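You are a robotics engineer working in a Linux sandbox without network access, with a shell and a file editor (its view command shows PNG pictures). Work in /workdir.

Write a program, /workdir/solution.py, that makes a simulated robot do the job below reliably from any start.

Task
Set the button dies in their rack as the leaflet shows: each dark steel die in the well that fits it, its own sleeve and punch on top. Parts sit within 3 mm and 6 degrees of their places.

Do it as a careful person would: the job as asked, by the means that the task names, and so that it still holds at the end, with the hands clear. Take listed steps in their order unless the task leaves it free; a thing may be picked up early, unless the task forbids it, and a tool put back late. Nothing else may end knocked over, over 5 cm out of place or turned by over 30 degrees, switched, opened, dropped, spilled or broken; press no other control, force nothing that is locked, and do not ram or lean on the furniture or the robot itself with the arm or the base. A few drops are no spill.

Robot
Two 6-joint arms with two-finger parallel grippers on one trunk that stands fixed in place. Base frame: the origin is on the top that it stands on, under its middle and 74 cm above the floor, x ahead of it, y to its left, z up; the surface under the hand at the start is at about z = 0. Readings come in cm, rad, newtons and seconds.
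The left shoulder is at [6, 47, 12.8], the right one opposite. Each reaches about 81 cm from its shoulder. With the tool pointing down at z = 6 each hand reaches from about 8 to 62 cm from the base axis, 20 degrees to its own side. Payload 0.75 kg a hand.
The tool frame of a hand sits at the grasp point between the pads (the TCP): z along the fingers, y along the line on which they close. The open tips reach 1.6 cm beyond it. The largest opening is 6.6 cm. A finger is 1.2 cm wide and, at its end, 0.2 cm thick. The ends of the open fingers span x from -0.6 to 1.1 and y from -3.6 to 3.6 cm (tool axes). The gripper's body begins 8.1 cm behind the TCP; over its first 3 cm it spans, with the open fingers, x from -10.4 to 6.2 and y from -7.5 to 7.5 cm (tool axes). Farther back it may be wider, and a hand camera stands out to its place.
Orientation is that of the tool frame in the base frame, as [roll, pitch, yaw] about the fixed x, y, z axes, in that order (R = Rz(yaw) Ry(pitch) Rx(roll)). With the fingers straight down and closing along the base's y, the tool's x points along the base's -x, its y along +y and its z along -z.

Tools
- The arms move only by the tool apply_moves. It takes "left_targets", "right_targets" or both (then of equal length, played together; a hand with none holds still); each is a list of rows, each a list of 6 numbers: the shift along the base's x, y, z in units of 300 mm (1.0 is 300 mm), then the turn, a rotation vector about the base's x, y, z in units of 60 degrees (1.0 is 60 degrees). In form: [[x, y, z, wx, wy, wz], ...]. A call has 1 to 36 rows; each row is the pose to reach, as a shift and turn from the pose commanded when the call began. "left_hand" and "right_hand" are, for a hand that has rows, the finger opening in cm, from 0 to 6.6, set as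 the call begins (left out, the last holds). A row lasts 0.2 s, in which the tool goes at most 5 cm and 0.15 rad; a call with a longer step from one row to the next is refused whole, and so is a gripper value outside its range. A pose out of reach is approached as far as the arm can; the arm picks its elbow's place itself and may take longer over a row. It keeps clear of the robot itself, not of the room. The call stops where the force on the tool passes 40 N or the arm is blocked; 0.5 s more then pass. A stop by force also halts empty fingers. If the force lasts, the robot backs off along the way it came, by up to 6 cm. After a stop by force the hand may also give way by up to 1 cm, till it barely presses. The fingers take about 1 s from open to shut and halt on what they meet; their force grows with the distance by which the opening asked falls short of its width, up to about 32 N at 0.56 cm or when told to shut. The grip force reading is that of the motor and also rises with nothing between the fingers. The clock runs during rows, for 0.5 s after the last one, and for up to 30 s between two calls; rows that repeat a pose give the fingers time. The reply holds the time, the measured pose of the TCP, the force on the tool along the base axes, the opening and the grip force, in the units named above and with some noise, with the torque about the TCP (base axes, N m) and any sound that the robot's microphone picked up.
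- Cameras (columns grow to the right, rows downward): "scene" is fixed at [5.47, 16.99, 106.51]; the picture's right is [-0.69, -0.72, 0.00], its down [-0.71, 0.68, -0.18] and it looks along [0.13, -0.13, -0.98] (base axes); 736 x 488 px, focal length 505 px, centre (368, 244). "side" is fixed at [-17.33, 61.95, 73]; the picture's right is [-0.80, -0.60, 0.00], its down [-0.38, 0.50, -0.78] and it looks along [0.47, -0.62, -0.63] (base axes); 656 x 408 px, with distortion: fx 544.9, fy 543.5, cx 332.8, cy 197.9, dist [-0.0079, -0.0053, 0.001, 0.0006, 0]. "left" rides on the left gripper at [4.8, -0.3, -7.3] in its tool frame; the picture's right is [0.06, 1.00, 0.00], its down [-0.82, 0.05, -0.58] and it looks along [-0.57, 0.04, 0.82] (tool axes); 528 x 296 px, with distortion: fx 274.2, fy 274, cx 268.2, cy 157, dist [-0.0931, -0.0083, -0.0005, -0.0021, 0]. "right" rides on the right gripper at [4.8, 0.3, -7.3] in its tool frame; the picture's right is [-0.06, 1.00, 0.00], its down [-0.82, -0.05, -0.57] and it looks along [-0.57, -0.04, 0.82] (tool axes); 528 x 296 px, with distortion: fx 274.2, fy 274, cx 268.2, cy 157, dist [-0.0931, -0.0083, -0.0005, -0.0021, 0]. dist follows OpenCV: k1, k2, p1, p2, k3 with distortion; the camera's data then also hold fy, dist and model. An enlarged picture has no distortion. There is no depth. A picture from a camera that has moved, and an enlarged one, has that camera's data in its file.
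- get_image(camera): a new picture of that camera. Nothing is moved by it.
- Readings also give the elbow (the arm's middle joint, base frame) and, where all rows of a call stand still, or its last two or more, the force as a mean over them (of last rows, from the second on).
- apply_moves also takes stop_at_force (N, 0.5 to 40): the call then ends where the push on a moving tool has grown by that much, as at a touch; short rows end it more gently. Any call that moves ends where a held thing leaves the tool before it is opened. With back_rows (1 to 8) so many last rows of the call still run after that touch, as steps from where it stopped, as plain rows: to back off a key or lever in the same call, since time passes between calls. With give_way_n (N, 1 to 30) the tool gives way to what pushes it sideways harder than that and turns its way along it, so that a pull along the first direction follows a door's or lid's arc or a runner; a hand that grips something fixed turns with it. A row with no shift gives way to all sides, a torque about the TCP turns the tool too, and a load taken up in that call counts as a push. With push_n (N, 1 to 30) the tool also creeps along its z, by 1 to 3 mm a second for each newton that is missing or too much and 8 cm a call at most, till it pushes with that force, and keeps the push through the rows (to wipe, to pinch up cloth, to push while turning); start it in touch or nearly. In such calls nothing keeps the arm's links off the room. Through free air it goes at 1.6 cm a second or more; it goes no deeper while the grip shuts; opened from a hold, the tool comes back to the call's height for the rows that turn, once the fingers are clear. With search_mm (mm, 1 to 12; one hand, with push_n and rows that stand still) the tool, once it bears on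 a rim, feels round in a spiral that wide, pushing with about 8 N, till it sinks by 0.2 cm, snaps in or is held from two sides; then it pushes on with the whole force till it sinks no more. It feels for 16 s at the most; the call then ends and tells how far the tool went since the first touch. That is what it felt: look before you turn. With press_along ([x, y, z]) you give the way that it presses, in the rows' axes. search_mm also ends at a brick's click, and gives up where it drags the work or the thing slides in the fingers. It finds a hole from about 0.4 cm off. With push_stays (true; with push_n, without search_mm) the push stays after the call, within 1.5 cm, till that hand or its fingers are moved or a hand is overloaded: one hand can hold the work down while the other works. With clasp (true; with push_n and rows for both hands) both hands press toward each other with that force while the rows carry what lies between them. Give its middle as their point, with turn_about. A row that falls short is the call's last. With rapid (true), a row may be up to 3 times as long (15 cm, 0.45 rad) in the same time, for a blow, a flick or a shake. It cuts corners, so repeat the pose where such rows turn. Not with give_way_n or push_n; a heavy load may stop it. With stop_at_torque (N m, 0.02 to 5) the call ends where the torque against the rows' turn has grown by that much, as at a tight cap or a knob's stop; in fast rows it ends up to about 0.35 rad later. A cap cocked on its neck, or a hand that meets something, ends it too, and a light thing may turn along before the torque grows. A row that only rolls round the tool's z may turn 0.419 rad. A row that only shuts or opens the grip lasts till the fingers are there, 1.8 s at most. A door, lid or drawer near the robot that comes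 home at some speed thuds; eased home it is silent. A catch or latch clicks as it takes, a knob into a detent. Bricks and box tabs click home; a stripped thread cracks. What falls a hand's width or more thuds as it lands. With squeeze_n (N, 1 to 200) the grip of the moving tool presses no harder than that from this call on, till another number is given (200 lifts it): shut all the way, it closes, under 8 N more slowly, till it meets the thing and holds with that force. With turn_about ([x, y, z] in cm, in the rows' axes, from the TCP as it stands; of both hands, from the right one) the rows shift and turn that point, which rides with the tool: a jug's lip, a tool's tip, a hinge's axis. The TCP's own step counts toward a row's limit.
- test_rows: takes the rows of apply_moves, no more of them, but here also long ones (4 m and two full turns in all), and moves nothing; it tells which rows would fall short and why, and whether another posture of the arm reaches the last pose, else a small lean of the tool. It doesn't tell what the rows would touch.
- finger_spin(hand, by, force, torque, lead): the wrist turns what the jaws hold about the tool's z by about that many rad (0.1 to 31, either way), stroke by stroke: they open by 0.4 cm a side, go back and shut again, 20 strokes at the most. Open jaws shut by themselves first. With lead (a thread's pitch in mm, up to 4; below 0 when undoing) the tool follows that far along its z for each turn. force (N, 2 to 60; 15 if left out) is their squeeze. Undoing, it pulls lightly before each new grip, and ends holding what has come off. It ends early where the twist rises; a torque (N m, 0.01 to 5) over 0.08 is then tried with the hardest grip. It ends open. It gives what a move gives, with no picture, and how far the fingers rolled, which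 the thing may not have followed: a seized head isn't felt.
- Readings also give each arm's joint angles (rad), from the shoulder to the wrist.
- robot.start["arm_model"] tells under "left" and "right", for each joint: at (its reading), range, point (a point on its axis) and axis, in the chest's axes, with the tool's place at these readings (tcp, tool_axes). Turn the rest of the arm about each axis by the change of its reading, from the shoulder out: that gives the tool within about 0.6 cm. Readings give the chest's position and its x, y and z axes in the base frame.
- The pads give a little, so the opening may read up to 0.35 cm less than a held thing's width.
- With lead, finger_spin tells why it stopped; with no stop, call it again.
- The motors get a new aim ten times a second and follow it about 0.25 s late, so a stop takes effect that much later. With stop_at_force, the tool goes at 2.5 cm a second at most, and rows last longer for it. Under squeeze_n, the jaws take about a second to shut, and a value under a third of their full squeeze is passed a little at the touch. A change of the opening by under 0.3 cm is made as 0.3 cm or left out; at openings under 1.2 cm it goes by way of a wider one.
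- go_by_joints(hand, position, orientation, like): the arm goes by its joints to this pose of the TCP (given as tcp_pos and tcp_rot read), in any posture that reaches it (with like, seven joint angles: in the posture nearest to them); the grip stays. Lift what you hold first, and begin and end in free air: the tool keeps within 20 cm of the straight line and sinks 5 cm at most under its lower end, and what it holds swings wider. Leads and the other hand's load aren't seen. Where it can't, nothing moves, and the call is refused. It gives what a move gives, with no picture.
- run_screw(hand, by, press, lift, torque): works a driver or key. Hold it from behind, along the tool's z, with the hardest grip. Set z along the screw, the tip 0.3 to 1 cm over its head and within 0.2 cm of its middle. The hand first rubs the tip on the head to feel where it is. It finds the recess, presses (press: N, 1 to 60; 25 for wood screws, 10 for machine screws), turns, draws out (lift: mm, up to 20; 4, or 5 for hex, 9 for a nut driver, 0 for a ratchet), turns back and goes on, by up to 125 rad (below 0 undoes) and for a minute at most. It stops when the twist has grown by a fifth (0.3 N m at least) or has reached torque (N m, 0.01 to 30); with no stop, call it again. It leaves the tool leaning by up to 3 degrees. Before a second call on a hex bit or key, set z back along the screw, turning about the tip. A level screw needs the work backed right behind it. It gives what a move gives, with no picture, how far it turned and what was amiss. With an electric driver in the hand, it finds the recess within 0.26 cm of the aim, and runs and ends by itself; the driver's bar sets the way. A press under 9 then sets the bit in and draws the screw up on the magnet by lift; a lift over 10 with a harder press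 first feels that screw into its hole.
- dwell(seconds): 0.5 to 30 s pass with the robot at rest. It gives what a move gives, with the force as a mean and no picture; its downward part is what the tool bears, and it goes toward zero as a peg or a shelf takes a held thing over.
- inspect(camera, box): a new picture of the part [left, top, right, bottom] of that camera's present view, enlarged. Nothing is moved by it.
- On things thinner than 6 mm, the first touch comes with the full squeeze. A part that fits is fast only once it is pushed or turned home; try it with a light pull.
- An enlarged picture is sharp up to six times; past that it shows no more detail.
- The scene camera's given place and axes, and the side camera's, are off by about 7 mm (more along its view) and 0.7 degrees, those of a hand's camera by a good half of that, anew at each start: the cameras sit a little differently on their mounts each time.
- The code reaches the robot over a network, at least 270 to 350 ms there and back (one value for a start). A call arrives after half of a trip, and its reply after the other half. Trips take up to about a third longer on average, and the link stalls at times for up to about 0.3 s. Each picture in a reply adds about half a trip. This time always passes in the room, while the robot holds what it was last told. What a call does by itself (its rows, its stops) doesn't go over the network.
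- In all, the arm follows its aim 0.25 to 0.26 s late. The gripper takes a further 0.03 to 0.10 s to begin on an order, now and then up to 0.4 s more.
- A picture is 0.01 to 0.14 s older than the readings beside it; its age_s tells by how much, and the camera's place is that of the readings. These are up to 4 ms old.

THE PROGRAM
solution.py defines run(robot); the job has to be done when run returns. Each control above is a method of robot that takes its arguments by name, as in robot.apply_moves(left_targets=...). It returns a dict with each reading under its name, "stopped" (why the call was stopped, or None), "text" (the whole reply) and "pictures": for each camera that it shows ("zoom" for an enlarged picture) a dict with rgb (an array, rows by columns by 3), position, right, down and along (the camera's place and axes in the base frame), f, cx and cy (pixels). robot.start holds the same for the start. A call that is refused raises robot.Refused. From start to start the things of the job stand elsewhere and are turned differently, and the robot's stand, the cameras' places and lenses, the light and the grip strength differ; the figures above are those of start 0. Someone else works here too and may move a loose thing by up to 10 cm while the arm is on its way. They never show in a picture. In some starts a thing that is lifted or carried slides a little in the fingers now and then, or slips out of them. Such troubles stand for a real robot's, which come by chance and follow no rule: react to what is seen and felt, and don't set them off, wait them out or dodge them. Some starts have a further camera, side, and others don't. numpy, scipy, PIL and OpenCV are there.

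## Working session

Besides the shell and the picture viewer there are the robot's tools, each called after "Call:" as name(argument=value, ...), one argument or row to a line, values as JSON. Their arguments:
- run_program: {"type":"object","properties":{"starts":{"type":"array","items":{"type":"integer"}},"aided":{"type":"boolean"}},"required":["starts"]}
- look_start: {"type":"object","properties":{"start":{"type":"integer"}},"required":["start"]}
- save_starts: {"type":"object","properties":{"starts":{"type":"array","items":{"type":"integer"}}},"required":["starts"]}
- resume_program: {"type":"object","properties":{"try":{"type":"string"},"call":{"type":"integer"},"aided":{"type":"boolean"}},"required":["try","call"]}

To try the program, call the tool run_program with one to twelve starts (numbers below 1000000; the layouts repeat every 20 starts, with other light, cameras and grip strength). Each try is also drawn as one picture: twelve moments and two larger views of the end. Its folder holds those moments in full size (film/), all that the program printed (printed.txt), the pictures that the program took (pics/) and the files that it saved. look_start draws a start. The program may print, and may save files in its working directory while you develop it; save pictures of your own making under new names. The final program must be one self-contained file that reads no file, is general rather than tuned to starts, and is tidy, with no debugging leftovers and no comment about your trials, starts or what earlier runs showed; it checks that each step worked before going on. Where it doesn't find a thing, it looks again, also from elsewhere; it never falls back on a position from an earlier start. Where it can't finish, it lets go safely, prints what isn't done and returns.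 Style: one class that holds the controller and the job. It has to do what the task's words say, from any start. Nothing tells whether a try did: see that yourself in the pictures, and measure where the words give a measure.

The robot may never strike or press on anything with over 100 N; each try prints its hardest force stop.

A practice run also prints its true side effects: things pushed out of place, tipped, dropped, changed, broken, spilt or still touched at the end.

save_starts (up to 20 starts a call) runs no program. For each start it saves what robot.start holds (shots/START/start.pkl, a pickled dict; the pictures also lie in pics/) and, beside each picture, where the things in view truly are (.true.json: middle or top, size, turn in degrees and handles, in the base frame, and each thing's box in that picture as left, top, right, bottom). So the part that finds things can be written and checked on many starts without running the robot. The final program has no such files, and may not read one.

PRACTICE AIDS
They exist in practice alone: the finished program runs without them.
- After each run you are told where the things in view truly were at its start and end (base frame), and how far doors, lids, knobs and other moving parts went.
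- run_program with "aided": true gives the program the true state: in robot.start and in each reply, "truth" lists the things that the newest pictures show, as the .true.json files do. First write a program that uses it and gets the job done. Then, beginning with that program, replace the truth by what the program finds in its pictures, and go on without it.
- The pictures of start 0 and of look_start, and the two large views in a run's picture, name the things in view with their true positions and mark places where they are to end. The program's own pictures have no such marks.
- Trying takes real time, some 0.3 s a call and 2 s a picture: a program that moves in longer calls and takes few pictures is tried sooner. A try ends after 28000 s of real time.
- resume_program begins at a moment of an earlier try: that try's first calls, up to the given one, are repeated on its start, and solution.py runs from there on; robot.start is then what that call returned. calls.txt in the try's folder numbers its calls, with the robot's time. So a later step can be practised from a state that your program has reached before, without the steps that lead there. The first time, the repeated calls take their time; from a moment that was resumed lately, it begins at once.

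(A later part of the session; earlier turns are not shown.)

```bash
cd /workdir; head -c 29000 dev/f_job.py
```

```text
# Backing every joint off by this much and coming in again leaves its friction always the same way.
RUN_UP = np.array([13, 36, 28, -20, -22, 20]) / 1000
# The gap under a part as it is aimed, and how far it then goes in while held.
GAP, PLUNGE = 0.45, {"die": 0.9, "sleeve": 0.9, "punch": 1.2}
# The least share of its outline by which a part counts as seen.
SEEN = {"die": 0.5, "sleeve": 0.5, "punch": 0.38}
TRIES = 14


def name_of(part):
    return f"{SIZES[part.size]} {part.kind}"


class DieSetter:
    """Drives the two arms and does the job. A step that goes wrong raises RuntimeError and is taken up anew."""

    def __init__(self, robot):
        self.robot, self.reading = robot, robot.start
        self.arms = [self.new_arm(hand) for hand in SIDE]
        self.parts = [Record(kind=kind, size=size, R=None, t=None, sure=False, seated=False, tries=0, misses=0)
                      for kind in KINDS for size in range(len(SIZES))]
        self.rack = self.table = self.scene_drop = None
        self.decoys = []

    def new_arm(self, hand):
        """error: offsets of the six joints and of the base in x and y; sag: how far the joints rest from their commands;
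        droop: how that grows as the arm reaches out."""
        arm = Record(hand=hand, error=np.zeros(8), doubt=np.diag(np.r_[np.radians([0.9, 0.5, 0.6, 2, 2, 2]), 1.5, 1.5] ** 2),
                     sag=np.zeros(6), droop=np.array([0, 0.0008, 0, 0, 0, 0]), lens=make_view(self.robot.start["pictures"][hand]), part=None, grip=None, parked=False, ready=False)
        p, R = arm.command = self.read(arm)
        arm.eye, arm.axes = (arm.lens.eye - p) @ R, arm.lens.axes @ R
        return arm

    # Moving.

    def read(self, arm):
        return (np.array(self.reading[arm.hand + "_tcp_pos"], float),
                Rotation.from_euler("xyz", self.reading[arm.hand + "_tcp_rot"]).as_matrix())

    def angles(self, arm):
        return inverse(arm.hand, *self.read(arm))

    def tool(self, arm):
        return tool_at(arm, self.angles(arm))

    def width(self, arm):
        return self.reading[arm.hand + "_width"]

    def send(self, arm, commands, width=None):
        """Plays joint commands as rows, and checks that the arm got through and still holds its part."""
        poses = [arm.command]
        for q in commands:
            poses += straight(poses[-1], forward(arm.hand, q), 4.8)
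        poses = poses[1:]
        while poses:
            p0, R0 = arm.command
            rows = [np.r_[(p - p0) / 30, turn_of(R @ R0.T) / (np.pi / 3)].tolist() for p, R in poses[:36]]
            rows = list(takewhile(lambda row: np.linalg.norm(row[3:]) < 2.1, rows))
            options = {} if width is None else {arm.hand + "_hand": float(width)}
            self.reading = self.robot.apply_moves(**{arm.hand + "_targets": rows}, **options)
            arm.command, arm.parked, poses = poses[len(rows) - 1], False, poses[len(rows):]
            trouble = self.reading["stopped"] or (np.linalg.norm(self.read(arm)[0] - arm.command[0]) > 4 and "the arm fell short")
            if trouble:
                arm.command = self.read(arm)
            if arm.part and (trouble or self.width(arm) < grip_width(arm.part, arm.grip) - 0.6):
                self.check_hold(arm)
            if trouble:
                raise RuntimeError(trouble)

    def check_hold(self, arm):
        self.reading = self.robot.dwell(seconds=1.5)
        if self.width(arm) < grip_width(arm.part, arm.grip) - 0.6:
            arm.part.t, arm.part, self.decoys = None, None, []
            raise RuntimeError("it slipped out of the fingers")

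    def follow(self, arm, poses, width=None):
        """Takes the tool through poses, leading each joint by its friction, and learns the sag from where it ends."""
        first = last = self.angles(arm)
        lead = np.clip((inverse(arm.hand, *arm.command) + arm.sag - last) / LAG, -1, 1)
        commands, run = [], np.zeros(6)
        for pose in poses:
            q = joints(arm, *pose)
            run = np.where(run * (q - last) > 0, run, 0) + q - last
            lead, last = np.clip(lead + (q - last) / 0.0013, -1, 1), q
            out = outreach(q) - outreach(first)
            sag = arm.sag + arm.droop * out
            commands.append(q - sag + LAG * lead)
        self.send(arm, commands, width)
        off = self.angles(arm) - commands[-1]
        miss = np.where(np.abs(run) > 0.004, 0.7 * (off + LAG * lead - sag), np.clip(sag, off - LAG, off + LAG) - sag)
        arm.sag = sag + miss
        arm.droop[1:3] += miss[1:3] * out / (out ** 2 + 30 ** 2)

    def go(self, arm, p, R, step=1.2, within=np.inf):
        for _ in range(3):
            self.follow(arm, straight(self.tool(arm), (p, R), step))
            if np.abs(self.tool(arm)[0] - p).max() < within:
                break

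    def travel(self, arm, p, R, width=None):
        """Takes the tool to a pose, clear of everything in the room."""
        hull = gripper_hull(max(self.width(arm), width or 0))
        if arm.part:
            hull = np.vstack([hull, part_hull(arm.part, arm.grip)])
        poses = plan_path(arm, self.room(arm.part), hull, self.tool(arm), (p, R))
        if poses is None:
            raise RuntimeError("there is no clear way for the hand")
        self.follow(arm, poses, width)

    def draw_back(self, arm, by=HOVER):
        p, R = self.tool(arm)
        self.go(arm, p - by * R[:, 2], R)

    def set_fingers(self, arm, width):
        self.send(arm, [inverse(arm.hand, *arm.command)] * 2, width)

    def park(self, arm):
        if not arm.parked:
            pose = np.array([22, 61 * SIDE[arm.hand], 27]), down(0.7 * SIDE[arm.hand])
            if self.table:
                self.travel(arm, *pose)
            else:
                self.go(arm, *pose, step=3)
            arm.parked = True

    def use(self, arm):
        """Clears the other arm away, and has this one measured."""
        self.park(self.arms[arm is self.arms[0]])
        if not arm.ready:
            self.measure_arm(arm)
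        return arm

    # Seeing.

    def seated(self):
        return [part for part in self.parts if part.seated]

    def standing(self, but=None):
        """The parts whose places are known."""
        return [part for part in self.parts if part.t is not None and part is not but]

    def room(self, but=None):
        return height_map(self.table, self.rack, self.standing(but))

    def beside(self, part, place):
        """What may hide a part at a place."""
        return [other for other in self.standing(part) if np.linalg.norm(other.t - place) < 7] + [self.rack]

    def look(self, arm, point, size):
        """The hand camera's view of what lies within size of a point."""
        p, R = self.tool(arm)
        lens = changed(arm.lens, eye=p + R @ arm.eye, axes=arm.axes @ R.T)
        whole = np.array(lens.rgb.shape[1::-1])
        half = whole * min(size * lens.f / np.linalg.norm(point - lens.eye) / whole[1], 0.5)
        middle = np.clip(project(lens, point), half, whole - half)
        reply = self.robot.inspect(camera=arm.hand, box=np.r_[middle - half, middle + half].round().astype(int).tolist())
        self.reading = {**self.reading, **reply}
        p, R = self.tool(arm)
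        view = changed(make_view(reply["pictures"]["zoom"]), eye=p + R @ arm.eye, axes=arm.axes @ R.T)
        view.mask = finger_mask(view, p, R, self.width(arm))
        return view

    def measure_arm(self, arm):
        """Finds the camera's place from the fingers in its picture, and the joints' offsets from the rack."""
        side, views = SIDE[arm.hand], []
        self.travel(arm, self.rack.t + [0, 9 * side, 10], down())
        for width in (2.0, OPEN):
            self.set_fingers(arm, width)
            p, R = self.tool(arm)
            view = self.look(arm, p + R[:, 2], 2.9)
            views.append(changed(view, eye=arm.eye, axes=arm.axes, mask=None, width=self.width(arm)))
        fit = fit_fingers(views)
        if fit.score < 0.55:
            raise RuntimeError("the fingers don't show plainly")
        arm.eye, arm.axes = (arm.eye - fit.t) @ fit.R, arm.axes @ fit.R
        for yaw in (0, -side * np.pi / 2):
            self.go(arm, self.rack.t + [0, 10 * side, 9], down(yaw), step=2)
            self.correct(arm, self.sight_rack(arm, self.look(arm, self.rack.t + Y * 8 * side, 9), 4))
        arm.ready = True

    def sight_rack(self, arm, view, reach):
        """The rack's pose as this view has it."""
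        edges = rack_edges(self.seated(), [arm.part] if arm.part else [])
        fit = locate(view, edges, self.rack.R, self.rack.t, [1, 1, 1, 0.05, 0.05, 0.05], reach, 1 + int(reach), 8 if reach > 1 else 4.5)
        if fit.score < 0.45:
            self.rack.sure = False
            raise RuntimeError("the rack isn't where it was")
        return fit

    def correct(self, arm, fit):
        """Corrects the arm's offsets by where its camera saw the rack (a Kalman step)."""
        p, R = self.tool(arm)
        back = self.rack.R @ fit.R.T
        off = np.r_[back @ (p - fit.t) + self.rack.t - p, turn_of(back)]
        H = np.c_[jacobian(arm.hand, self.angles(arm)), np.eye(6, 2)]
        arm.doubt = arm.doubt + np.diag(np.radians([0.05, 0.05, 0.05, 0.15, 0.15, 0.15, 0, 0]) ** 2)
        gain = arm.doubt @ H.T @ np.linalg.inv(H @ arm.doubt @ H.T + np.diag(np.repeat([0.07, 0.012], 3) ** 2))
        arm.error, arm.doubt = arm.error + gain @ off, arm.doubt - gain @ H @ arm.doubt

    def sight_held(self, arm, view, others=()):
        """Finds how the part lies in the fingers now."""
        part, (p, R) = arm.part, self.tool(arm)
        edges, axes = part_edges(part, others), np.kron(np.eye(2), R)

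        def attempt(swing, spread, reach):
            info = axes @ np.diag(np.array([0.3, 0.08, 0.3, 0.012, spread, 0.012]) ** -2.0) @ axes.T
            return locate(view, edges, R @ rot_y(swing) @ arm.grip.R, p + R @ arm.grip.t, info, reach, 2, 4.5)
        fit = attempt(0, 0.03, 0.4)
        if fit.score < SEEN[part.kind] + 0.12 or np.linalg.norm(fit.t - p - R @ arm.grip.t) > 0.2:
            slid = max((attempt(swing, 0.15, 1.2) for swing in (-0.5, -0.25, 0, 0.25, 0.5)), key=lambda fit: fit.score)
            fit = slid if slid.score > fit.score + 0.04 else fit
        if fit.score > 0.6 * SEEN[part.kind]:
            arm.grip = Record(R=R.T @ fit.R, t=(fit.t - p) @ R)
        part.R, part.t = R @ arm.grip.R, p + R @ arm.grip.t
        return fit

    def scene_view(self):
        """The scene camera's view of the table, enlarged piece by piece, and the rack in it."""
        for arm in self.arms:
            self.park(arm)
        plain = make_view(self.robot.get_image(camera="scene")["pictures"]["scene"])
        rack = self.rack or find_rack(plain, [])
        pieces = int(np.ceil(15 * np.linalg.norm(rack.t - plain.eye) / plain.f))
        size = np.array(plain.rgb.shape[1::-1]) // pieces
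        tiles = project(plain, GRID[20:-20:5, 30:-30:5].reshape(-1, 2) @ rack.R[:, :2].T + rack.t) // size
        tiles = np.unique(tiles[((tiles >= 0) & (tiles < pieces)).all(1)].astype(int), axis=0)
        view = stitched([self.robot.inspect(camera="scene", box=np.r_[tile * size, (tile + 1) * size].tolist())["pictures"]["zoom"] for tile in tiles])
        view.eye = view.eye - Z * (self.scene_drop or 0)
        spread = [1, 1, 2 if self.scene_drop is None else 0.05, 0.012, 0.012, 0.03]
        fit = locate(cut(view, rack.t, 20), rack_edges(self.seated()), rack.R, rack.t, spread, 0, 1, 3)
        if fit.score < 0.4:
            rack = find_rack(view, self.seated())
            fit = locate(cut(view, rack.t, 20), rack_edges(self.seated()), rack.R, on_plane(view, project(view, rack.t), RACK_TOP), spread, 0, 1, 3)
        if fit.score < 0.3:
            raise RuntimeError("the rack isn't to be seen")
        if self.scene_drop is None:
            self.scene_drop = fit.t[2] - RACK_TOP
            view.eye = view.eye - Z * self.scene_drop
        return view, Record(kind="rack", R=rot_z(np.arctan2(fit.R[1, 0], fit.R[0, 0])), t=np.r_[fit.t[:2], RACK_TOP], sure=True)

    def survey(self):
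        """Maps the table, checks the places known for parts, and looks for the other parts."""
        view, self.rack = self.scene_view()
        self.table = map_table(view, self.rack)
        for part in self.seated():
            part.t = seat_of(self.rack, part)
        for part in self.standing():
            if not any(other.seated and other.size == part.size and other.t[2] > part.t[2] for other in self.parts):
                near, edges = shrunk(cut(view, part.t, 5.5), part.t, 18), part_edges(part, self.beside(part, part.t))
                fit = locate(near, edges, part.R, part.t, [0.3, 0.3, 0.1, 0.01, 0.01, 0.01], 0.4 if part.seated else 1, 2, 3)
                if support(near, edges, fit)[0] < SEEN[part.kind]:
                    part.t, part.seated = None, False
        for over_rack in (False, True):
            identify(view, self.table, self.rack, self.parts, self.decoys, over_rack)

    def search(self, part):
        """Looks for a part with the scene camera, and then from above the table with the hands' cameras."""
        self.survey()
        for x, y in product((-10, 10), (0, -20, 20, -40, 40)):
            point = np.r_[self.rack.t[:2] + [x, y], 0]
            if part.t is None and (pose := plan_look(self.arms, self.room(), point, 27)):
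                self.travel(self.use(pose.arm), pose.p, pose.R, OPEN)
                view = matched(self.look(pose.arm, point, 30), self.table)
                identify(view, self.table, self.rack, self.parts, self.decoys, True)
        if part.t is None:
            part.tries += 4
            self.decoys = []
            raise RuntimeError("it isn't to be seen")

    def examine(self, part):
        """Looks closely at a part's place to learn how it lies there."""
        place, room = part.t, self.room(part)
        pose = plan_look(self.arms, self.room(), place, 15)
        if pose is None:
            raise RuntimeError("no hand can get a look at it")
        self.travel(self.use(pose.arm), pose.p, pose.R, OPEN)
        view = matched(self.look(pose.arm, place, 7), self.table)
        near = shrunk(cut(view, place, 6), place, 24)
        fit = fit_part(near, shrunk(near, place, 9), self.table, self.rack, part, place, ANY_WAY, self.beside(part, place))
        if fit.score > SEEN[part.kind] and rests(room, part, fit):
            return self.note(part, fit)
        for other in self.parts:
            if not other.seated and other.kind == part.kind:
                other.t = None
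        self.decoys.append(place)
        raise RuntimeError("it isn't where it was")

    def note(self, part, fit):
        """Takes a part's pose from a close look."""
        seat = seat_of(self.rack, part)
        due = all(other.seated for other in self.parts if other.size == part.size and SEAT[other.kind] < SEAT[part.kind])
        part.seated = due and np.abs(fit.t - seat).max() < 0.3 and tilt_of(fit.R) < 0.1
        part.R, part.t, part.sure = (np.eye(3), seat, True) if part.seated else (levelled(fit.R), fit.t, True)
        return fit

    # Handling.

    def take(self, part):
        """Picks a part up, unless a look from close by shows that the grasp has to be planned anew."""
        room = self.room(part)
        grasp = plan_grasp(self.arms, room, self.rack, part)
        if grasp is None:
            return self.make_room(part)
        arm, R = self.use(grasp.arm), grasp.R
        self.travel(arm, grasp.p - HOVER * R[:, 2], R, grasp.width)
        spread = [1, 1, 0.6] + [0.012 if stands(part.R) else 0.15] * 3
        fit = locate(self.look(arm, part.t, 4), part_edges(part, self.beside(part, part.t)), part.R, part.t, spread, 2, 3, 4.5)
        if fit.score < SEEN[part.kind] or not rests(room, part, fit):
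            part.sure = False
            return
        axis = fit.R[:, 2] @ R
        axis *= np.sign(axis @ grasp.grip.R[:, 2])
        clamped = unit(axis * ([0, 1, 0] if by_ends(grasp.grip) else [1, 0, 1]))
        if np.linalg.norm((fit.t - part.t)[:2]) > 1.2 or np.linalg.norm(axis - clamped) > 0.2:
            return self.note(part, fit)
        p = fit.t - R @ grasp.grip.t
        self.go(arm, p - 2.8 * R[:, 2], R, within=0.3)
        self.go(arm, p, R, step=0.8, within=0.2)
        self.set_fingers(arm, 0)
        if not -0.35 < self.width(arm) - grip_width(part, grasp.grip) < 0.2:
            self.set_fingers(arm, grasp.width)
            self.draw_back(arm)
            part.sure = False
            raise RuntimeError("the fingers didn't close on it")
        p = self.tool(arm)[0]
        arm.part, arm.grip = part, Record(R=frame_about(clamped), t=(fit.t - p) @ R * [1, 0, 1])
        self.go(arm, p + Z * 1.5 - (HOVER - 1.5) * R[:, 2], R)

    def make_room(self, part):
        """Moves the nearest loose part away from one that can't be reached."""
        loose = [other for other in self.standing(part) if not other.seated and np.linalg.norm(other.t - part.t) < 7]
        loose = [other for other in loose if plan_grasp(self.arms, self.room(other), self.rack, other)]
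        if not loose:
            part.sure, part.tries = False, part.tries + 2
            raise RuntimeError("no hand can get at it")
        self.take(min(loose, key=lambda other: np.linalg.norm(other.t - part.t)))

    def let_go(self, arm, pose, spare):
        part, arm.part = arm.part, None
        part.R, part.t, part.sure = pose.R, pose.t, False
        self.set_fingers(arm, min(grip_width(part, arm.grip) + 2 * spare, OPEN))
        self.draw_back(arm)

    def put_down(self, arm):
        """Stands the held part, or lays it, where it can be taken up better."""
        part, plan = arm.part, None
        for _ in range(3):
            p, R = self.tool(arm)
            axis = arm.grip.R[:, 2]
            self.sight_held(arm, self.look(arm, p + R @ arm.grip.t, 3.4))
            if plan and np.linalg.norm(arm.grip.R[:, 2] - axis) < 0.08:
                break
            plan = plan_set_down(arm, self.arms, self.room(part), self.rack)
            if plan is None:
                raise RuntimeError("there is no place to put it")
            self.travel(arm, plan.p + 2.5 * Z, plan.R)
        height = plan.after.t[2] - drop_to_rest(part, plan.after.R) + drop_to_rest(part, plan.R @ arm.grip.R)
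        p = np.r_[plan.after.t[:2], height] - plan.R @ arm.grip.t
        self.go(arm, p + 0.8 * Z, plan.R, within=0.2)
        self.go(arm, p, plan.R, step=0.3)
        self.let_go(arm, plan.after, 0.8)
        part.sure, part.misses = True, 0

    def run_up(self, arm, p, R, trust):
        """Brings the tool finely to a pose; trust is how much of its miss goes into the sag. Tells the miss."""
        q = joints(arm, p, R)
        self.send(arm, [q - arm.sag + LAG * np.sign(RUN_UP) - share * RUN_UP for share in (1, 1, 1, 0.66, 0.33, 0)])
        arm.sag = arm.sag + trust * (self.angles(arm) - q)
        return self.tool(arm)[0] - p

    def sight_seat(self, arm, reach=0.5, others=()):
        """The rack as the hand's camera has it, and the held part's foot from the rim of its seat."""
        part = arm.part
        view = self.look(arm, seat_of(self.rack, part, RIM[part.kind] + 0.8), 4.6 + reach)
        self.sight_held(arm, view, others)
        rack = self.sight_rack(arm, view, reach)
        return rack, foot_of(part, part) - seat_of(rack, part, RIM[part.kind])

    def aim(self, arm, rack):
        """Brings the held part's foot close over its seat and into line with it."""
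        part, runs = arm.part, 0
        for looks in range(5):
            if not can_seat(arm, self.rack, part, arm.grip):
                break
            shift = seat_of(rack, part, RIM[part.kind]) - seat_of(self.rack, part, RIM[part.kind])
            for _ in range(5):
                runs += 1
                p, R = seat_pose(arm, self.rack, part, arm.grip, GAP + 0.6 * (runs == 1))
                miss = self.run_up(arm, p + shift, R, max(1 / runs, 0.4))
                if runs > 1 and np.linalg.norm(miss[:2]) < 0.05 + 0.005 * runs and abs(miss[2]) < 0.25:
                    break
            rack, off = self.sight_seat(arm)
            if np.linalg.norm(off[:2]) < 0.08 + 0.02 * looks and tilt_of(rack.R.T @ part.R) < 0.05:
                return off[2]
        raise RuntimeError("it doesn't come into line with its seat")

    def sink(self, arm, by):
        """Lowers the tool straight, keeping the lead that its joints have."""
        p, R = self.tool(arm)
        lead = inverse(arm.hand, *arm.command) - joints(arm, p, R)
        self.send(arm, [joints(arm, *pose) + lead for pose in straight((p, R), (p - by * Z, R), 0.35)])

    def seat(self, arm):
        """Puts the held part into its seat, and lets go only once it is seen to be in."""
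        part = arm.part
        part.misses += 1
        self.travel(arm, *seat_pose(arm, self.rack, part, arm.grip, 2.2))
        rack, _ = self.sight_seat(arm, 1.5)
        self.correct(arm, rack)
        self.sink(arm, self.aim(arm, self.rack) + PLUNGE[part.kind])
        rack, off = self.sight_seat(arm, 0.5, self.beside(part, seat_of(self.rack, part)))
        if off[2] > -0.5 or tilt_of(rack.R.T @ part.R) > 0.07:
            raise RuntimeError("it caught on the rim")
        self.let_go(arm, Record(R=np.eye(3), t=seat_of(self.rack, part)), 0.6)
        self.check_seat(arm, part)

    def check_seat(self, arm, part):
        seat = seat_of(self.rack, part)
        view = self.look(arm, seat, 5.5)
        rack = self.sight_rack(arm, view, 0.5)
        back = self.rack.R @ rack.R.T
        view = changed(view, eye=back @ (view.eye - rack.t) + self.rack.t, axes=view.axes @ back.T)
        edges = part_edges(part, self.beside(part, seat))
        fits = [locate(view, edges, np.eye(3), seat + Z * up, [0.2, 0.2, 0.4] + [lean] * 3, reach, 2, 4.5)
                for up, lean, reach in ((0, 0.015, 0), (0.7, 0.15, 1.0))]
        fit = fits[bool(fits[1].score > fits[0].score + 0.05)]
        if fit.score > SEEN[part.kind]:
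            self.note(part, fit)
        if not part.seated:
            part.sure = False
            raise RuntimeError("it isn't down in its seat")

    # The job.

    def next_part(self):
        """The dies come first, then the sleeves, then the punches; of one kind, those nearest to the arm at work."""
        given_up = {part.size for part in self.parts if part.tries >= TRIES and not part.seated}
        todo = [part for part in self.parts if not part.seated and part.size not in given_up]
        side = sum(SIDE[arm.hand] for arm in self.arms if not arm.parked)
        return min(todo, default=None, key=lambda part: (
            KINDS.index(part.kind), part.t is not None, -part.tries, 0 if part.t is None else -side * part.t[1]))

    def step(self, part):
        """Does the next thing that this part needs."""
        arm = next((arm for arm in self.arms if arm.part), None)
        if arm is None:
            if self.rack is None or not self.rack.sure:
                self.survey()
            elif part.t is None:
                self.search(part)
            elif not part.sure:
                self.examine(part)
            else:
                self.take(part)
        elif arm.part is part and self.rack.sure and part.misses < 3 and can_seat(arm, self.rack, part, arm.grip):
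            self.seat(arm)
        else:
            self.put_down(arm)

    def attempt(self, action, *arguments):
        """Runs a step; if it goes wrong, says so and lifts the hand at work clear."""
        try:
            return action(*arguments)
        except (RuntimeError, self.robot.Refused) as trouble:
            print(f"{self.reading['time_s']:.0f} s: {trouble}")
        for arm in self.arms:
            p, R = self.tool(arm)
            if self.table and cramp(self.room(arm.part), (gripper_hull(self.width(arm)) + 2 * Z) @ R.T + p):
                with suppress(RuntimeError, self.robot.Refused):
                    self.draw_back(arm, 2.5)

    def work(self):
        for _ in range(3):
            while part := self.next_part():
                part.tries += 1
                self.attempt(self.step, part)
            for arm in self.arms:
                if arm.part:
                    self.attempt(self.put_down, arm)
            self.attempt(self.survey)
            if self.next_part() is None:
                break
        left = [name_of(part) for part in self.parts if not part.seated]
        print("Not in the rack: " + ", ".join(left) if left else "All dies, sleeves and punches are in the rack.")
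```

```bash
cd /workdir; cat dev/g_run.py dev/y_debug.py; echo ------; cat t5.py; echo ------; cat t17.py; echo -----; cat rp.py lib.py lg.py
```

```text
def run(robot):
    DieSetter(robot).work()


import pickle, time, traceback, copy
np.set_printoptions(precision=2, suppress=True, linewidth=220)
def tname(p): return SIZES[p.size]+{'die':' button die','sleeve':' die sleeve','punch':' die punch'}[p.kind]
class Spy:
    def __init__(s, robot): s.r=robot; s.start=robot.start; s.Refused=robot.Refused; s.truth={}; s.n=0; s.note(robot.start)
    def note(s, r):
        for t in r.get('truth') or []: s.truth[t['name']]=t
    def __getattr__(s, k):
        def f(**a):
            s.n+=1; r=getattr(s.r,k)(**a); s.note(r); s.last=r
            if r.get('stopped'): s.owner.say('  STOPPED',k,r['stopped'])
            return r
        return f
class Debug(DieSetter):
    def __init__(s, robot):
        s.log=[]; s.out=open('trace.txt','w'); s.t0=time.time(); s.moves=[]; super().__init__(Spy(robot)); s.robot.owner=s
    def say(s,*a): print(f"{s.robot.n:4d} {s.reading['time_s']:6.1f}",*a,file=s.out,flush=True)
    def T(s,p):
        t=s.robot.truth.get(tname(p)); return f"true{np.array(t['centre'])}/{t['tilt']}" if t else ''
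    def look(s, arm, point, size):
        v=super().look(arm,point,size); import sys
        s.log.append(dict(tag=sys._getframe(1).f_code.co_name,n=s.robot.n,hand=arm.hand,jpg=cv2.imencode('.png',v.rgb)[1],eye=v.eye,axes=v.axes,f=v.f,centre=v.centre,floor=v.floor,tool=s.tool(arm),width=s.width(arm),
            rack=copy.deepcopy(s.rack),parts=copy.deepcopy(s.parts),held=arm.part and s.parts.index(arm.part) if False else next((i for i,p in enumerate(s.parts) if p is arm.part),None),grip=copy.deepcopy(arm.grip),point=point,truth=dict(s.robot.truth)))
        return v
    def send(s,arm,commands,width=None):
        import sys
        e=dict(tag=sys._getframe(2).f_code.co_name,by=sys._getframe(1).f_code.co_name,n=s.robot.n,hand=arm.hand,q0=s.angles(arm),c0=inverse(arm.hand,*arm.command),cmd=np.array(commands),held=arm.part and (arm.part.kind,arm.part.size),sag=arm.sag.copy(),droop=arm.droop.copy())
        super().send(arm,commands,width); e['q1']=s.angles(arm); e['F']=s.reading[arm.hand+'_force']; s.moves.append(e)
    def step(s, part):
        s.say('STEP',name_of(part),part.tries,part.t,None if part.t is None else round(np.degrees(tilt_of(part.R))),s.T(part),'real %.0f'%(time.time()-s.t0)); s.cur=part
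        try: super().step(part)
        except Exception as e: s.say('  !!',repr(e),s.T(part)); raise
    def travel(s,arm,p,R,width=None):
        super().travel(arm,p,R,width); s.say('  travel',arm.hand[0],p,'err',s.tool(arm)[0]-p,'tilt %.0f'%np.degrees(np.arccos(-R[2,2].clip(-1,1))),'droop',arm.droop[1:3]*1000)
    def set_fingers(s,arm,w):
        super().set_fingers(arm,w); s.say('  fingers %.1f'%w,s.width(arm),s.reading[arm.hand+'_grip_force'],s.tool(arm)[0])
    def correct(s,arm,fit):
        super().correct(arm,fit); s.say('  correct',arm.hand[0],'s%.2f'%fit.score,fit.t-s.rack.t,np.degrees(turn_of(fit.R@s.rack.R.T)),np.degrees(arm.error[:6]),arm.error[6:])
    def sight_held(s,arm,view,others=()):
        f=super().sight_held(arm,view,others); s.log[-1]['heldfit']=f; s.hs='held s%.2f %s sl%.1f'%(f.score,arm.grip.t,np.degrees(slant_of(arm.grip)))
        if s.log[-1]['tag']!='sight_seat': s.say('  ',s.hs,s.T(arm.part))
        return f
    def sight_rack(s,arm,view,reach):
        f=super().sight_rack(arm,view,reach); s.log[-1]['rackfit']=f; return f
    def sight_seat(s,arm,reach=0.5,others=()):
        rack,off=super().sight_seat(arm,reach,others); s.log[-1]['off']=off; s.log[-1]['inside']=bool(others)
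        s.say('  off',off,'tilt %.1f'%np.degrees(tilt_of(rack.R.T@arm.part.R)),'rack s%.2f'%rack.score,s.hs,s.T(arm.part)); return rack,off
    def run_up(s,arm,p,R,trust):
        m=super().run_up(arm,p,R,trust); s.say('    run',m); return m
    def sink(s,arm,by):
        p=s.tool(arm)[0]; super().sink(arm,by); s.say('  sink %.2f'%by,s.tool(arm)[0]-p+Z*by,s.reading[arm.hand+'_force'])
    def note(s,part,fit):
        super().note(part,fit); s.say('  note',name_of(part),'s%.2f'%fit.score,fit.t,'%.0f'%np.degrees(tilt_of(fit.R)),fit.t-seat_of(s.rack,part) if part.seated else '','SEATED' if part.seated else '',s.T(part))
    def survey(s):
        super().survey(); s.say('  survey',s.rack.t,'missing',[name_of(p) for p in s.parts if p.t is None],'seated',len(s.seated()))
_locate=locate
def run(robot):
    s=Debug(robot)
    try: s.work()
    finally:
        pickle.dump(s.log,open('log.pkl','wb')); pickle.dump(s.moves,open('moves.pkl','wb')); print('calls',s.robot.n,'looks',len(s.log),'real %.0f cpu %.0f'%(time.time()-s.t0,time.process_time()))
------
from lib import *
ims=[]; cv2.setNumThreads(1)
SV={**{int(d.split('start')[1][:2]):d for d in sorted(glob.glob('runs/014_start*/survey.pkl'))},**surveys()}
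if len(sys.argv)>2: SV={k:SV[k] for k in eval(sys.argv[2])}
for st,d in list(SV.items())[int(sys.argv[1])::2]:
    D=pickle.load(open(d,'rb')); v=stitched(D['tiles']); t0=time.time(); f=find_rack(make_view(D["plain"]),[])
    f2=locate(cut(v,f.t,20),rack_edges(),f.R,f.t,[1,1,2,.012,.012,.03],0,1,3); c=rack_truth(D['truth'])
    v.eye=v.eye+Z*(RACK_TOP-f2.t[2]); rack=Record(kind="rack",R=rot_z(np.arctan2(f2.R[1,0],f2.R[0,0])),t=np.r_[f2.t[:2],RACK_TOP])
    tb=map_table(v,rack); t1=time.time()
    parts=[Record(kind=k,size=i,R=None,t=None,n=n) for n,(k,i) in NAMES.items()]; identify(v,tb,rack,parts,[],False); msg=[]; E=[]
    for p in parts:
        T=D['truth'][p.n]
        if p.t is None: msg.append(f'MISSING {p.kind}{p.size}/{T["tilt"]}'); continue
        err=np.linalg.norm(((p.t-rack.t)@rack.R+c-T['centre'])[:2]); tl=np.degrees(tilt_of(p.R)); E.append(err)
        if err>.8 or abs(tl-T['tilt'])>12: msg.append(f'WRONG {p.kind}{p.size} d{err:.1f} tilt{tl:.0f}/{T["tilt"]} ')
        elif T['tilt']: msg.append(f'{p.kind}{p.size} ')
    print(st,'t%.0f'%(time.time()-t1),'maxerr %.2f'%max(E),*msg,flush=True)
------
from rp import *
cv2.setNumThreads(1)
E=[e for e in pickle.load(open('cache/ex_a.pkl','rb')) if e['tag']=='examine' and (e['run'][-3:],e['n']) not in [('106',k) for k in (48,52,56,113,159,141)]+[('101',k) for k in (400,406,410,420,431,441)]+[('103',k) for k in (371,376,383,422,427,437,441)]][int(sys.argv[1])::2]
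for e in E:
    tb=pickle.load(open(f"cache/tb_{e['run']}.pkl",'rb')); place=e['point']; v=matched(view_of(e),tb); spot=close_up(v,place,24); t0=time.time()
    d,n,t=e['near']; res=[]
    others=[p for p in e['parts'] if p.t is not None and 2.5<np.linalg.norm(p.t-place)<7]+[e['rack']]
    for part in e['parts']:
        res.append((fit_part(spot,tb,e['rack'],part,ANY_WAY,others),part))
    res.sort(key=lambda r:-r[0].evidence); first=f"{name_of(res[0][1])} {res[0][0].score:.2f}"
    res=[(fit_part(spot,tb,e['rack'],part,ANY_WAY,others,2),part) for f,part in res[:6]]; res.sort(key=lambda r:-r[0].evidence)
    f,p=res[0]; ok=tname(p.kind,p.size)==n
    print(e['run'][-3:],e['n'],'%4.1f'%d,'%-17s'%n,'%3d'%t['tilt'],'|','OK ' if ok else '-- ','%-13s'%name_of(p),'s%.2f t%.2f e%.1f'%(f.score,f.tint,f.evidence),f.t-e['off']-t['centre'],'%.0f'%np.degrees(tilt_of(f.R)),'| 2nd',name_of(res[1][1]),'s%.2f t%.2f e%.1f'%(res[1][0].score,res[1][0].tint,res[1][0].evidence),'| raw',first,'%.0fs'%(time.time()-t0),flush=True)
-----
from lg import *
import json,glob,copy
def picture(path):
    d=json.load(open(path[:-4]+'.json')); d['rgb']=cv2.imread(path)[...,::-1].copy(); return d
def scene_calls(run): return [int(p.split('/')[-1][:3]) for p in sorted(glob.glob(f'/workdir/runs/{run}/pics/*_scene.png'))][1:]
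class Fake:
    Refused=KeyError
    def __init__(s,run): s.run=run; s.n=0
    def get_image(s,camera): return {'pictures':{'scene':picture(f'/workdir/runs/{s.run}/pics/{s.n:03d}_scene.png')}}
    def inspect(s,camera,box):
        s.n=min(k for k in (int(p.split('/')[-1][:3]) for p in glob.glob(f'/workdir/runs/{s.run}/pics/*_zoom.png')) if k>s.n); return {'pictures':{'zoom':picture(f'/workdir/runs/{s.run}/pics/{s.n:03d}_zoom.png')}}
def setter(run):
    s=DieSetter.__new__(DieSetter); s.robot=Fake(run); s.arms=[]; s.rack=s.table=s.scene_drop=None; s.decoys=[]
    s.parts=[Record(kind=k,size=i,R=None,t=None,sure=False,seated=False,tries=0,misses=0) for k in KINDS for i in range(5)]
    s.robot.n=scene_calls(run)[0]; return s
def table_pic(tb):
    im=np.clip(np.exp(tb.logs)-8,0,255).astype(np.uint8)[...,::-1].copy()
    for m,c in ((tb.mat,(0,255,0)),(tb.clutter,(0,0,255)),(tb.open,(255,255,0))):
        cv2.drawContours(im,cv2.findContours(m.astype(np.uint8),cv2.RETR_LIST,cv2.CHAIN_APPROX_NONE)[0],-1,c,1)
    return im
import pickle,glob,time,sys
for _f in sorted(glob.glob('/workdir/dev/[a-w]_*.py')): exec(compile(open(_f).read(),_f,'exec'))
from montage import montage
np.set_printoptions(precision=2,suppress=True,linewidth=200)
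def tname(k,i): return SIZES[i]+{'die':' button die','sleeve':' die sleeve','punch':' die punch'}[k]
NAMES={tname(k,i):(k,i) for k in KINDS for i in range(5)}
def surveys():
    return {int(d.split('start')[1][:2]):d for d in sorted(glob.glob('/workdir/runs/01[23]_start*/survey.pkl'))}
def draw(view,P,scale=1,txt='',crop=None,col=(0,255,0),gain=1):
    im=cv2.resize(np.clip(view.rgb[...,::-1]*gain,0,255).astype(np.uint8),None,fx=scale,fy=scale,interpolation=cv2.INTER_CUBIC)
    uv=(project(view,P)+.5)*scale-.5
    for u,v in uv: cv2.circle(im,(int(round(u*4)),int(round(v*4))),3,col,-1,shift=2)
    if crop:
        c=np.round((uv.max(0)+uv.min(0))/2).astype(int)+crop; im=cv2.copyMakeBorder(im,crop,crop,crop,crop,0); c=np.clip(c,crop,np.array(im.shape[1::-1])-crop); im=im[c[1]-crop:c[1]+crop,c[0]-crop:c[0]+crop].copy()
    cv2.putText(im,txt,(3,14),0,.45,(0,255,255),1); return im

def mosaic(T):
    return make_view({**T[0],'rgb':np.hstack([np.vstack([T[0]['rgb'],T[1]['rgb']]),np.vstack([T[2]['rgb'],T[3]['rgb']])])})

def rack_truth(T):
    if 'die rack' in T: return np.array(T['die rack']['centre'])+Z*1.1
    return np.r_[np.round(np.array(T['small t-shirt']['centre'][:2])+[-3.8,48]),3.4]
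from lib import *
def load(run): return pickle.load(open(f'/workdir/runs/{run}/log.pkl','rb'))
def view_of(e):
    v=Record(eye=e['eye'],axes=e['axes'],f=e['f'],centre=e['centre'],floor=e['floor'],rgb=cv2.imdecode(e['jpg'],1),maps={},mask=None)
    v.mask=finger_mask(v,*e['tool'],e['width']); return v
def pic(e,over=True):
    v=view_of(e); P=np.zeros((0,3))
    if over:
        if 'heldfit' in e: P=np.vstack([P,part_edges(e['parts'][e['held']])(v,e['heldfit'].R,e['heldfit'].t)[0][::2]])
        if 'rackfit' in e: P=np.vstack([P,rack_edges([p for p in e['parts'] if p.seated])(v,e['rackfit'].R,e['rackfit'].t)[0][::3]])
    return draw(v,P,1,f"{e['n']} {e['tag']} {e['hand'][0]}")
if __name__=='__main__':
    L=load(sys.argv[1]); ns=eval(sys.argv[2]); montage([pic(e,len(sys.argv)<6) for e in L if e['n'] in ns],'/workdir/view/a.png',int(sys.argv[3]),float(sys.argv[4]))
```

```bash
cd /workdir; cat t9.py; echo -----; cat t16.py; echo -----; cat t19.py; ls runs | tail -30; ls shots cache; du -sh runs; df -h . | tail -1
```

```text
from lib import *
cv2.setNumThreads(1)
def mkarms(): return [Record(hand=h,eye=np.array([4.8,0,-7.3]),error=np.zeros(8),parked=False) for h in SIDE]
for n in eval(sys.argv[1]):
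    rack,tb,parts,T=pickle.load(open(f'cache/w{n}.pkl','rb')); arms=mkarms(); t0=time.time(); out=[]; relays=0
    parts.sort(key=lambda p:(KINDS.index(p.kind),p.size))
    for p in parts:
        if tilt_of(p.R)<.1: p.R=np.eye(3)
    for part in parts:
        msg=f'{part.kind}{part.size}({part.t[0]:.0f},{part.t[1]:.0f},{np.degrees(tilt_of(part.R)):.0f})'; show=False
        for step in range(5):
            room=height_map(tb,rack,[p for p in parts if p is not part]); g=plan_grasp(arms,room,rack,part)
            if not g: msg+=' NOGRASP'; show=True; break
            a=g.arm; a.part=part; a.grip=g.grip; cr=cramp(room,gripper_hull(g.width)@g.R.T+g.p)
            msg+=f' {a.hand[0]}:sl{np.degrees(slant_of(g.grip)):.0f} roll{np.degrees(np.arcsin(g.R[2,1])):.0f} c{g.cost:.1f}/{cr}'
            show|=cr>1 or abs(slant_of(g.grip))>.1
            hull=gripper_hull(g.width); park=(np.array([22,61*SIDE[a.hand],27.]),down(.7*SIDE[a.hand])); hov=(g.p-4*g.R[:,2],g.R)
            if not plan_path(a,height_map(tb,rack,parts),hull,park,hov): msg+=' NOPATH1'; show=True
            hull=np.vstack([gripper_hull(grip_width(part,g.grip)),part_hull(part,g.grip)])
            if can_seat(a,rack,part,g.grip):
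                if not plan_path(a,room,hull,hov,seat_pose(a,rack,part,g.grip,2)): msg+=' NOPATH2'; show=True
                break
            sd=plan_set_down(a,arms,room,rack); relays+=1
            if not sd: msg+=' NOSET'; show=True; break
            if not plan_path(a,room,hull,hov,(sd.p+3*Z,sd.R)): msg+=' NOPATH3'; show=True
            part.R,part.t=sd.after.R,sd.after.t; msg+=f' >({part.t[0]:.0f},{part.t[1]:.0f},{np.degrees(tilt_of(part.R)):.0f}|{np.degrees(tilt_of(sd.R@g.grip.R)):.0f})'
        if show or step>1: out.append(msg)
        part.R,part.t=np.eye(3),seat_of(rack,part)
    print(n,rack.t[:2],'relays',relays,'t%.0f'%(time.time()-t0),*['\n    '+m for m in out],flush=True)
-----
from rp import *
cv2.setNumThreads(1)
out=[]
for run in sorted(p.split('/')[-1] for p in glob.glob('runs/'+sys.argv[1])):
    L=load(run); s=setter(run); view,s.rack=s.scene_view(); s.table=map_table(view,s.rack)
    T0=L[0]['truth']; off=s.rack.t-rack_truth(T0)
    for e in L:
        if e['tag'] in('examine','take'):
            tr=[(np.linalg.norm((np.array(t['centre'])+off-e['point'])[:2]),n,t) for n,t in e['truth'].items() if n in NAMES]
            d,n,t=min(tr,key=lambda x:x[0])
            if e['tag']=='take' and t['tilt']<5: continue
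            out.append(dict(e,run=run,off=off,near=(d,n,t)))
    pickle.dump(s.table,open(f'cache/tb_{run}.pkl','wb'))
pickle.dump(out,open(f'cache/ex_{sys.argv[2]}.pkl','wb')); print(len(out))
for e in out: print(e['run'][-3:],e['n'],e['tag'][0],'%.1f'%e['near'][0],e['near'][1],e['near'][2]['tilt'],end=' | ')
print(); print(out[0]['near'][2])
-----
from rp import *
cv2.setNumThreads(1)
res={k:[] for k in KINDS}
for run in sorted(p.split('/')[-1] for p in glob.glob('runs/01[67]_*'))[int(sys.argv[1])::2]:
    L=load(run)
    for i,e in enumerate(L):
        neg=e['tag']=='sight_seat' and -0.4<e['off'][2]<0.3
        if e['tag']=='check_seat' or neg:
            part=e['parts'][e['held'] if neg else L[i-1]['held']]; rk=e['rack']; rack=e['rackfit']; view=view_of(e); seat=seat_of(rk,part)
            back=rk.R@rack.R.T; view=changed(view,eye=back@(view.eye-rack.t)+rk.t,axes=view.axes@back.T)
            edges=part_edges(part,[p for p in e['parts'] if p is not part and p.seated]+[rk])
            f0=locate(view,edges,np.eye(3),seat,[.06,.06,.06,.012,.012,.012],0,1,3)
            f1=locate(view,edges,np.eye(3),seat+.7*Z,[.2,.2,.4,.15,.15,.15],1,2,4.5)
            res[part.kind].append((neg,f0.score,f1.score,*(f0.t-seat),f1.t[2]-seat[2],np.degrees(tilt_of(f1.R)),int(run[-3:].replace('t','')),e['n']))
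pickle.dump(res,open(f'cache/cs{sys.argv[1]}.pkl','wb'))
013_start34
013_start35
013_start36
013_start37
013_start38
013_start39
014_start42
014_start44
014_start46
014_start47
014_start48
014_start49
014_start51
014_start52
014_start54
014_start56
015_start30
016_start10
017_start100
017_start101
017_start102
017_start103
017_start104
017_start105
017_start106
017_start107
017_start108
017_start109
017_start111
017_start112
cache:
cs0.pkl
cs1.pkl
ex_a.pkl
tb_016_start10.pkl
tb_017_start100.pkl
tb_017_start101.pkl
tb_017_start102.pkl
tb_017_start103.pkl
tb_017_start104.pkl
tb_017_start105.pkl
tb_017_start106.pkl
tb_017_start107.pkl
tb_017_start108.pkl
tb_017_start109.pkl
tb_017_start111.pkl
tb_017_start112.pkl
w0.pkl
w1.pkl
w10.pkl
w11.pkl
w12.pkl
w13.pkl
w14.pkl
w15.pkl
w16.pkl
w17.pkl
w18.pkl
w19.pkl
w2.pkl
w3.pkl
w4.pkl
w5.pkl
w6.pkl
w7.pkl
w8.pkl
w9.pkl

shots:
0
1
10
11
12
13
14
15
16
17
18
19
2
3
4
5
6
7
8
9
2.1G	runs
/dev/vda        252G  3.8G   78G   5% /
```

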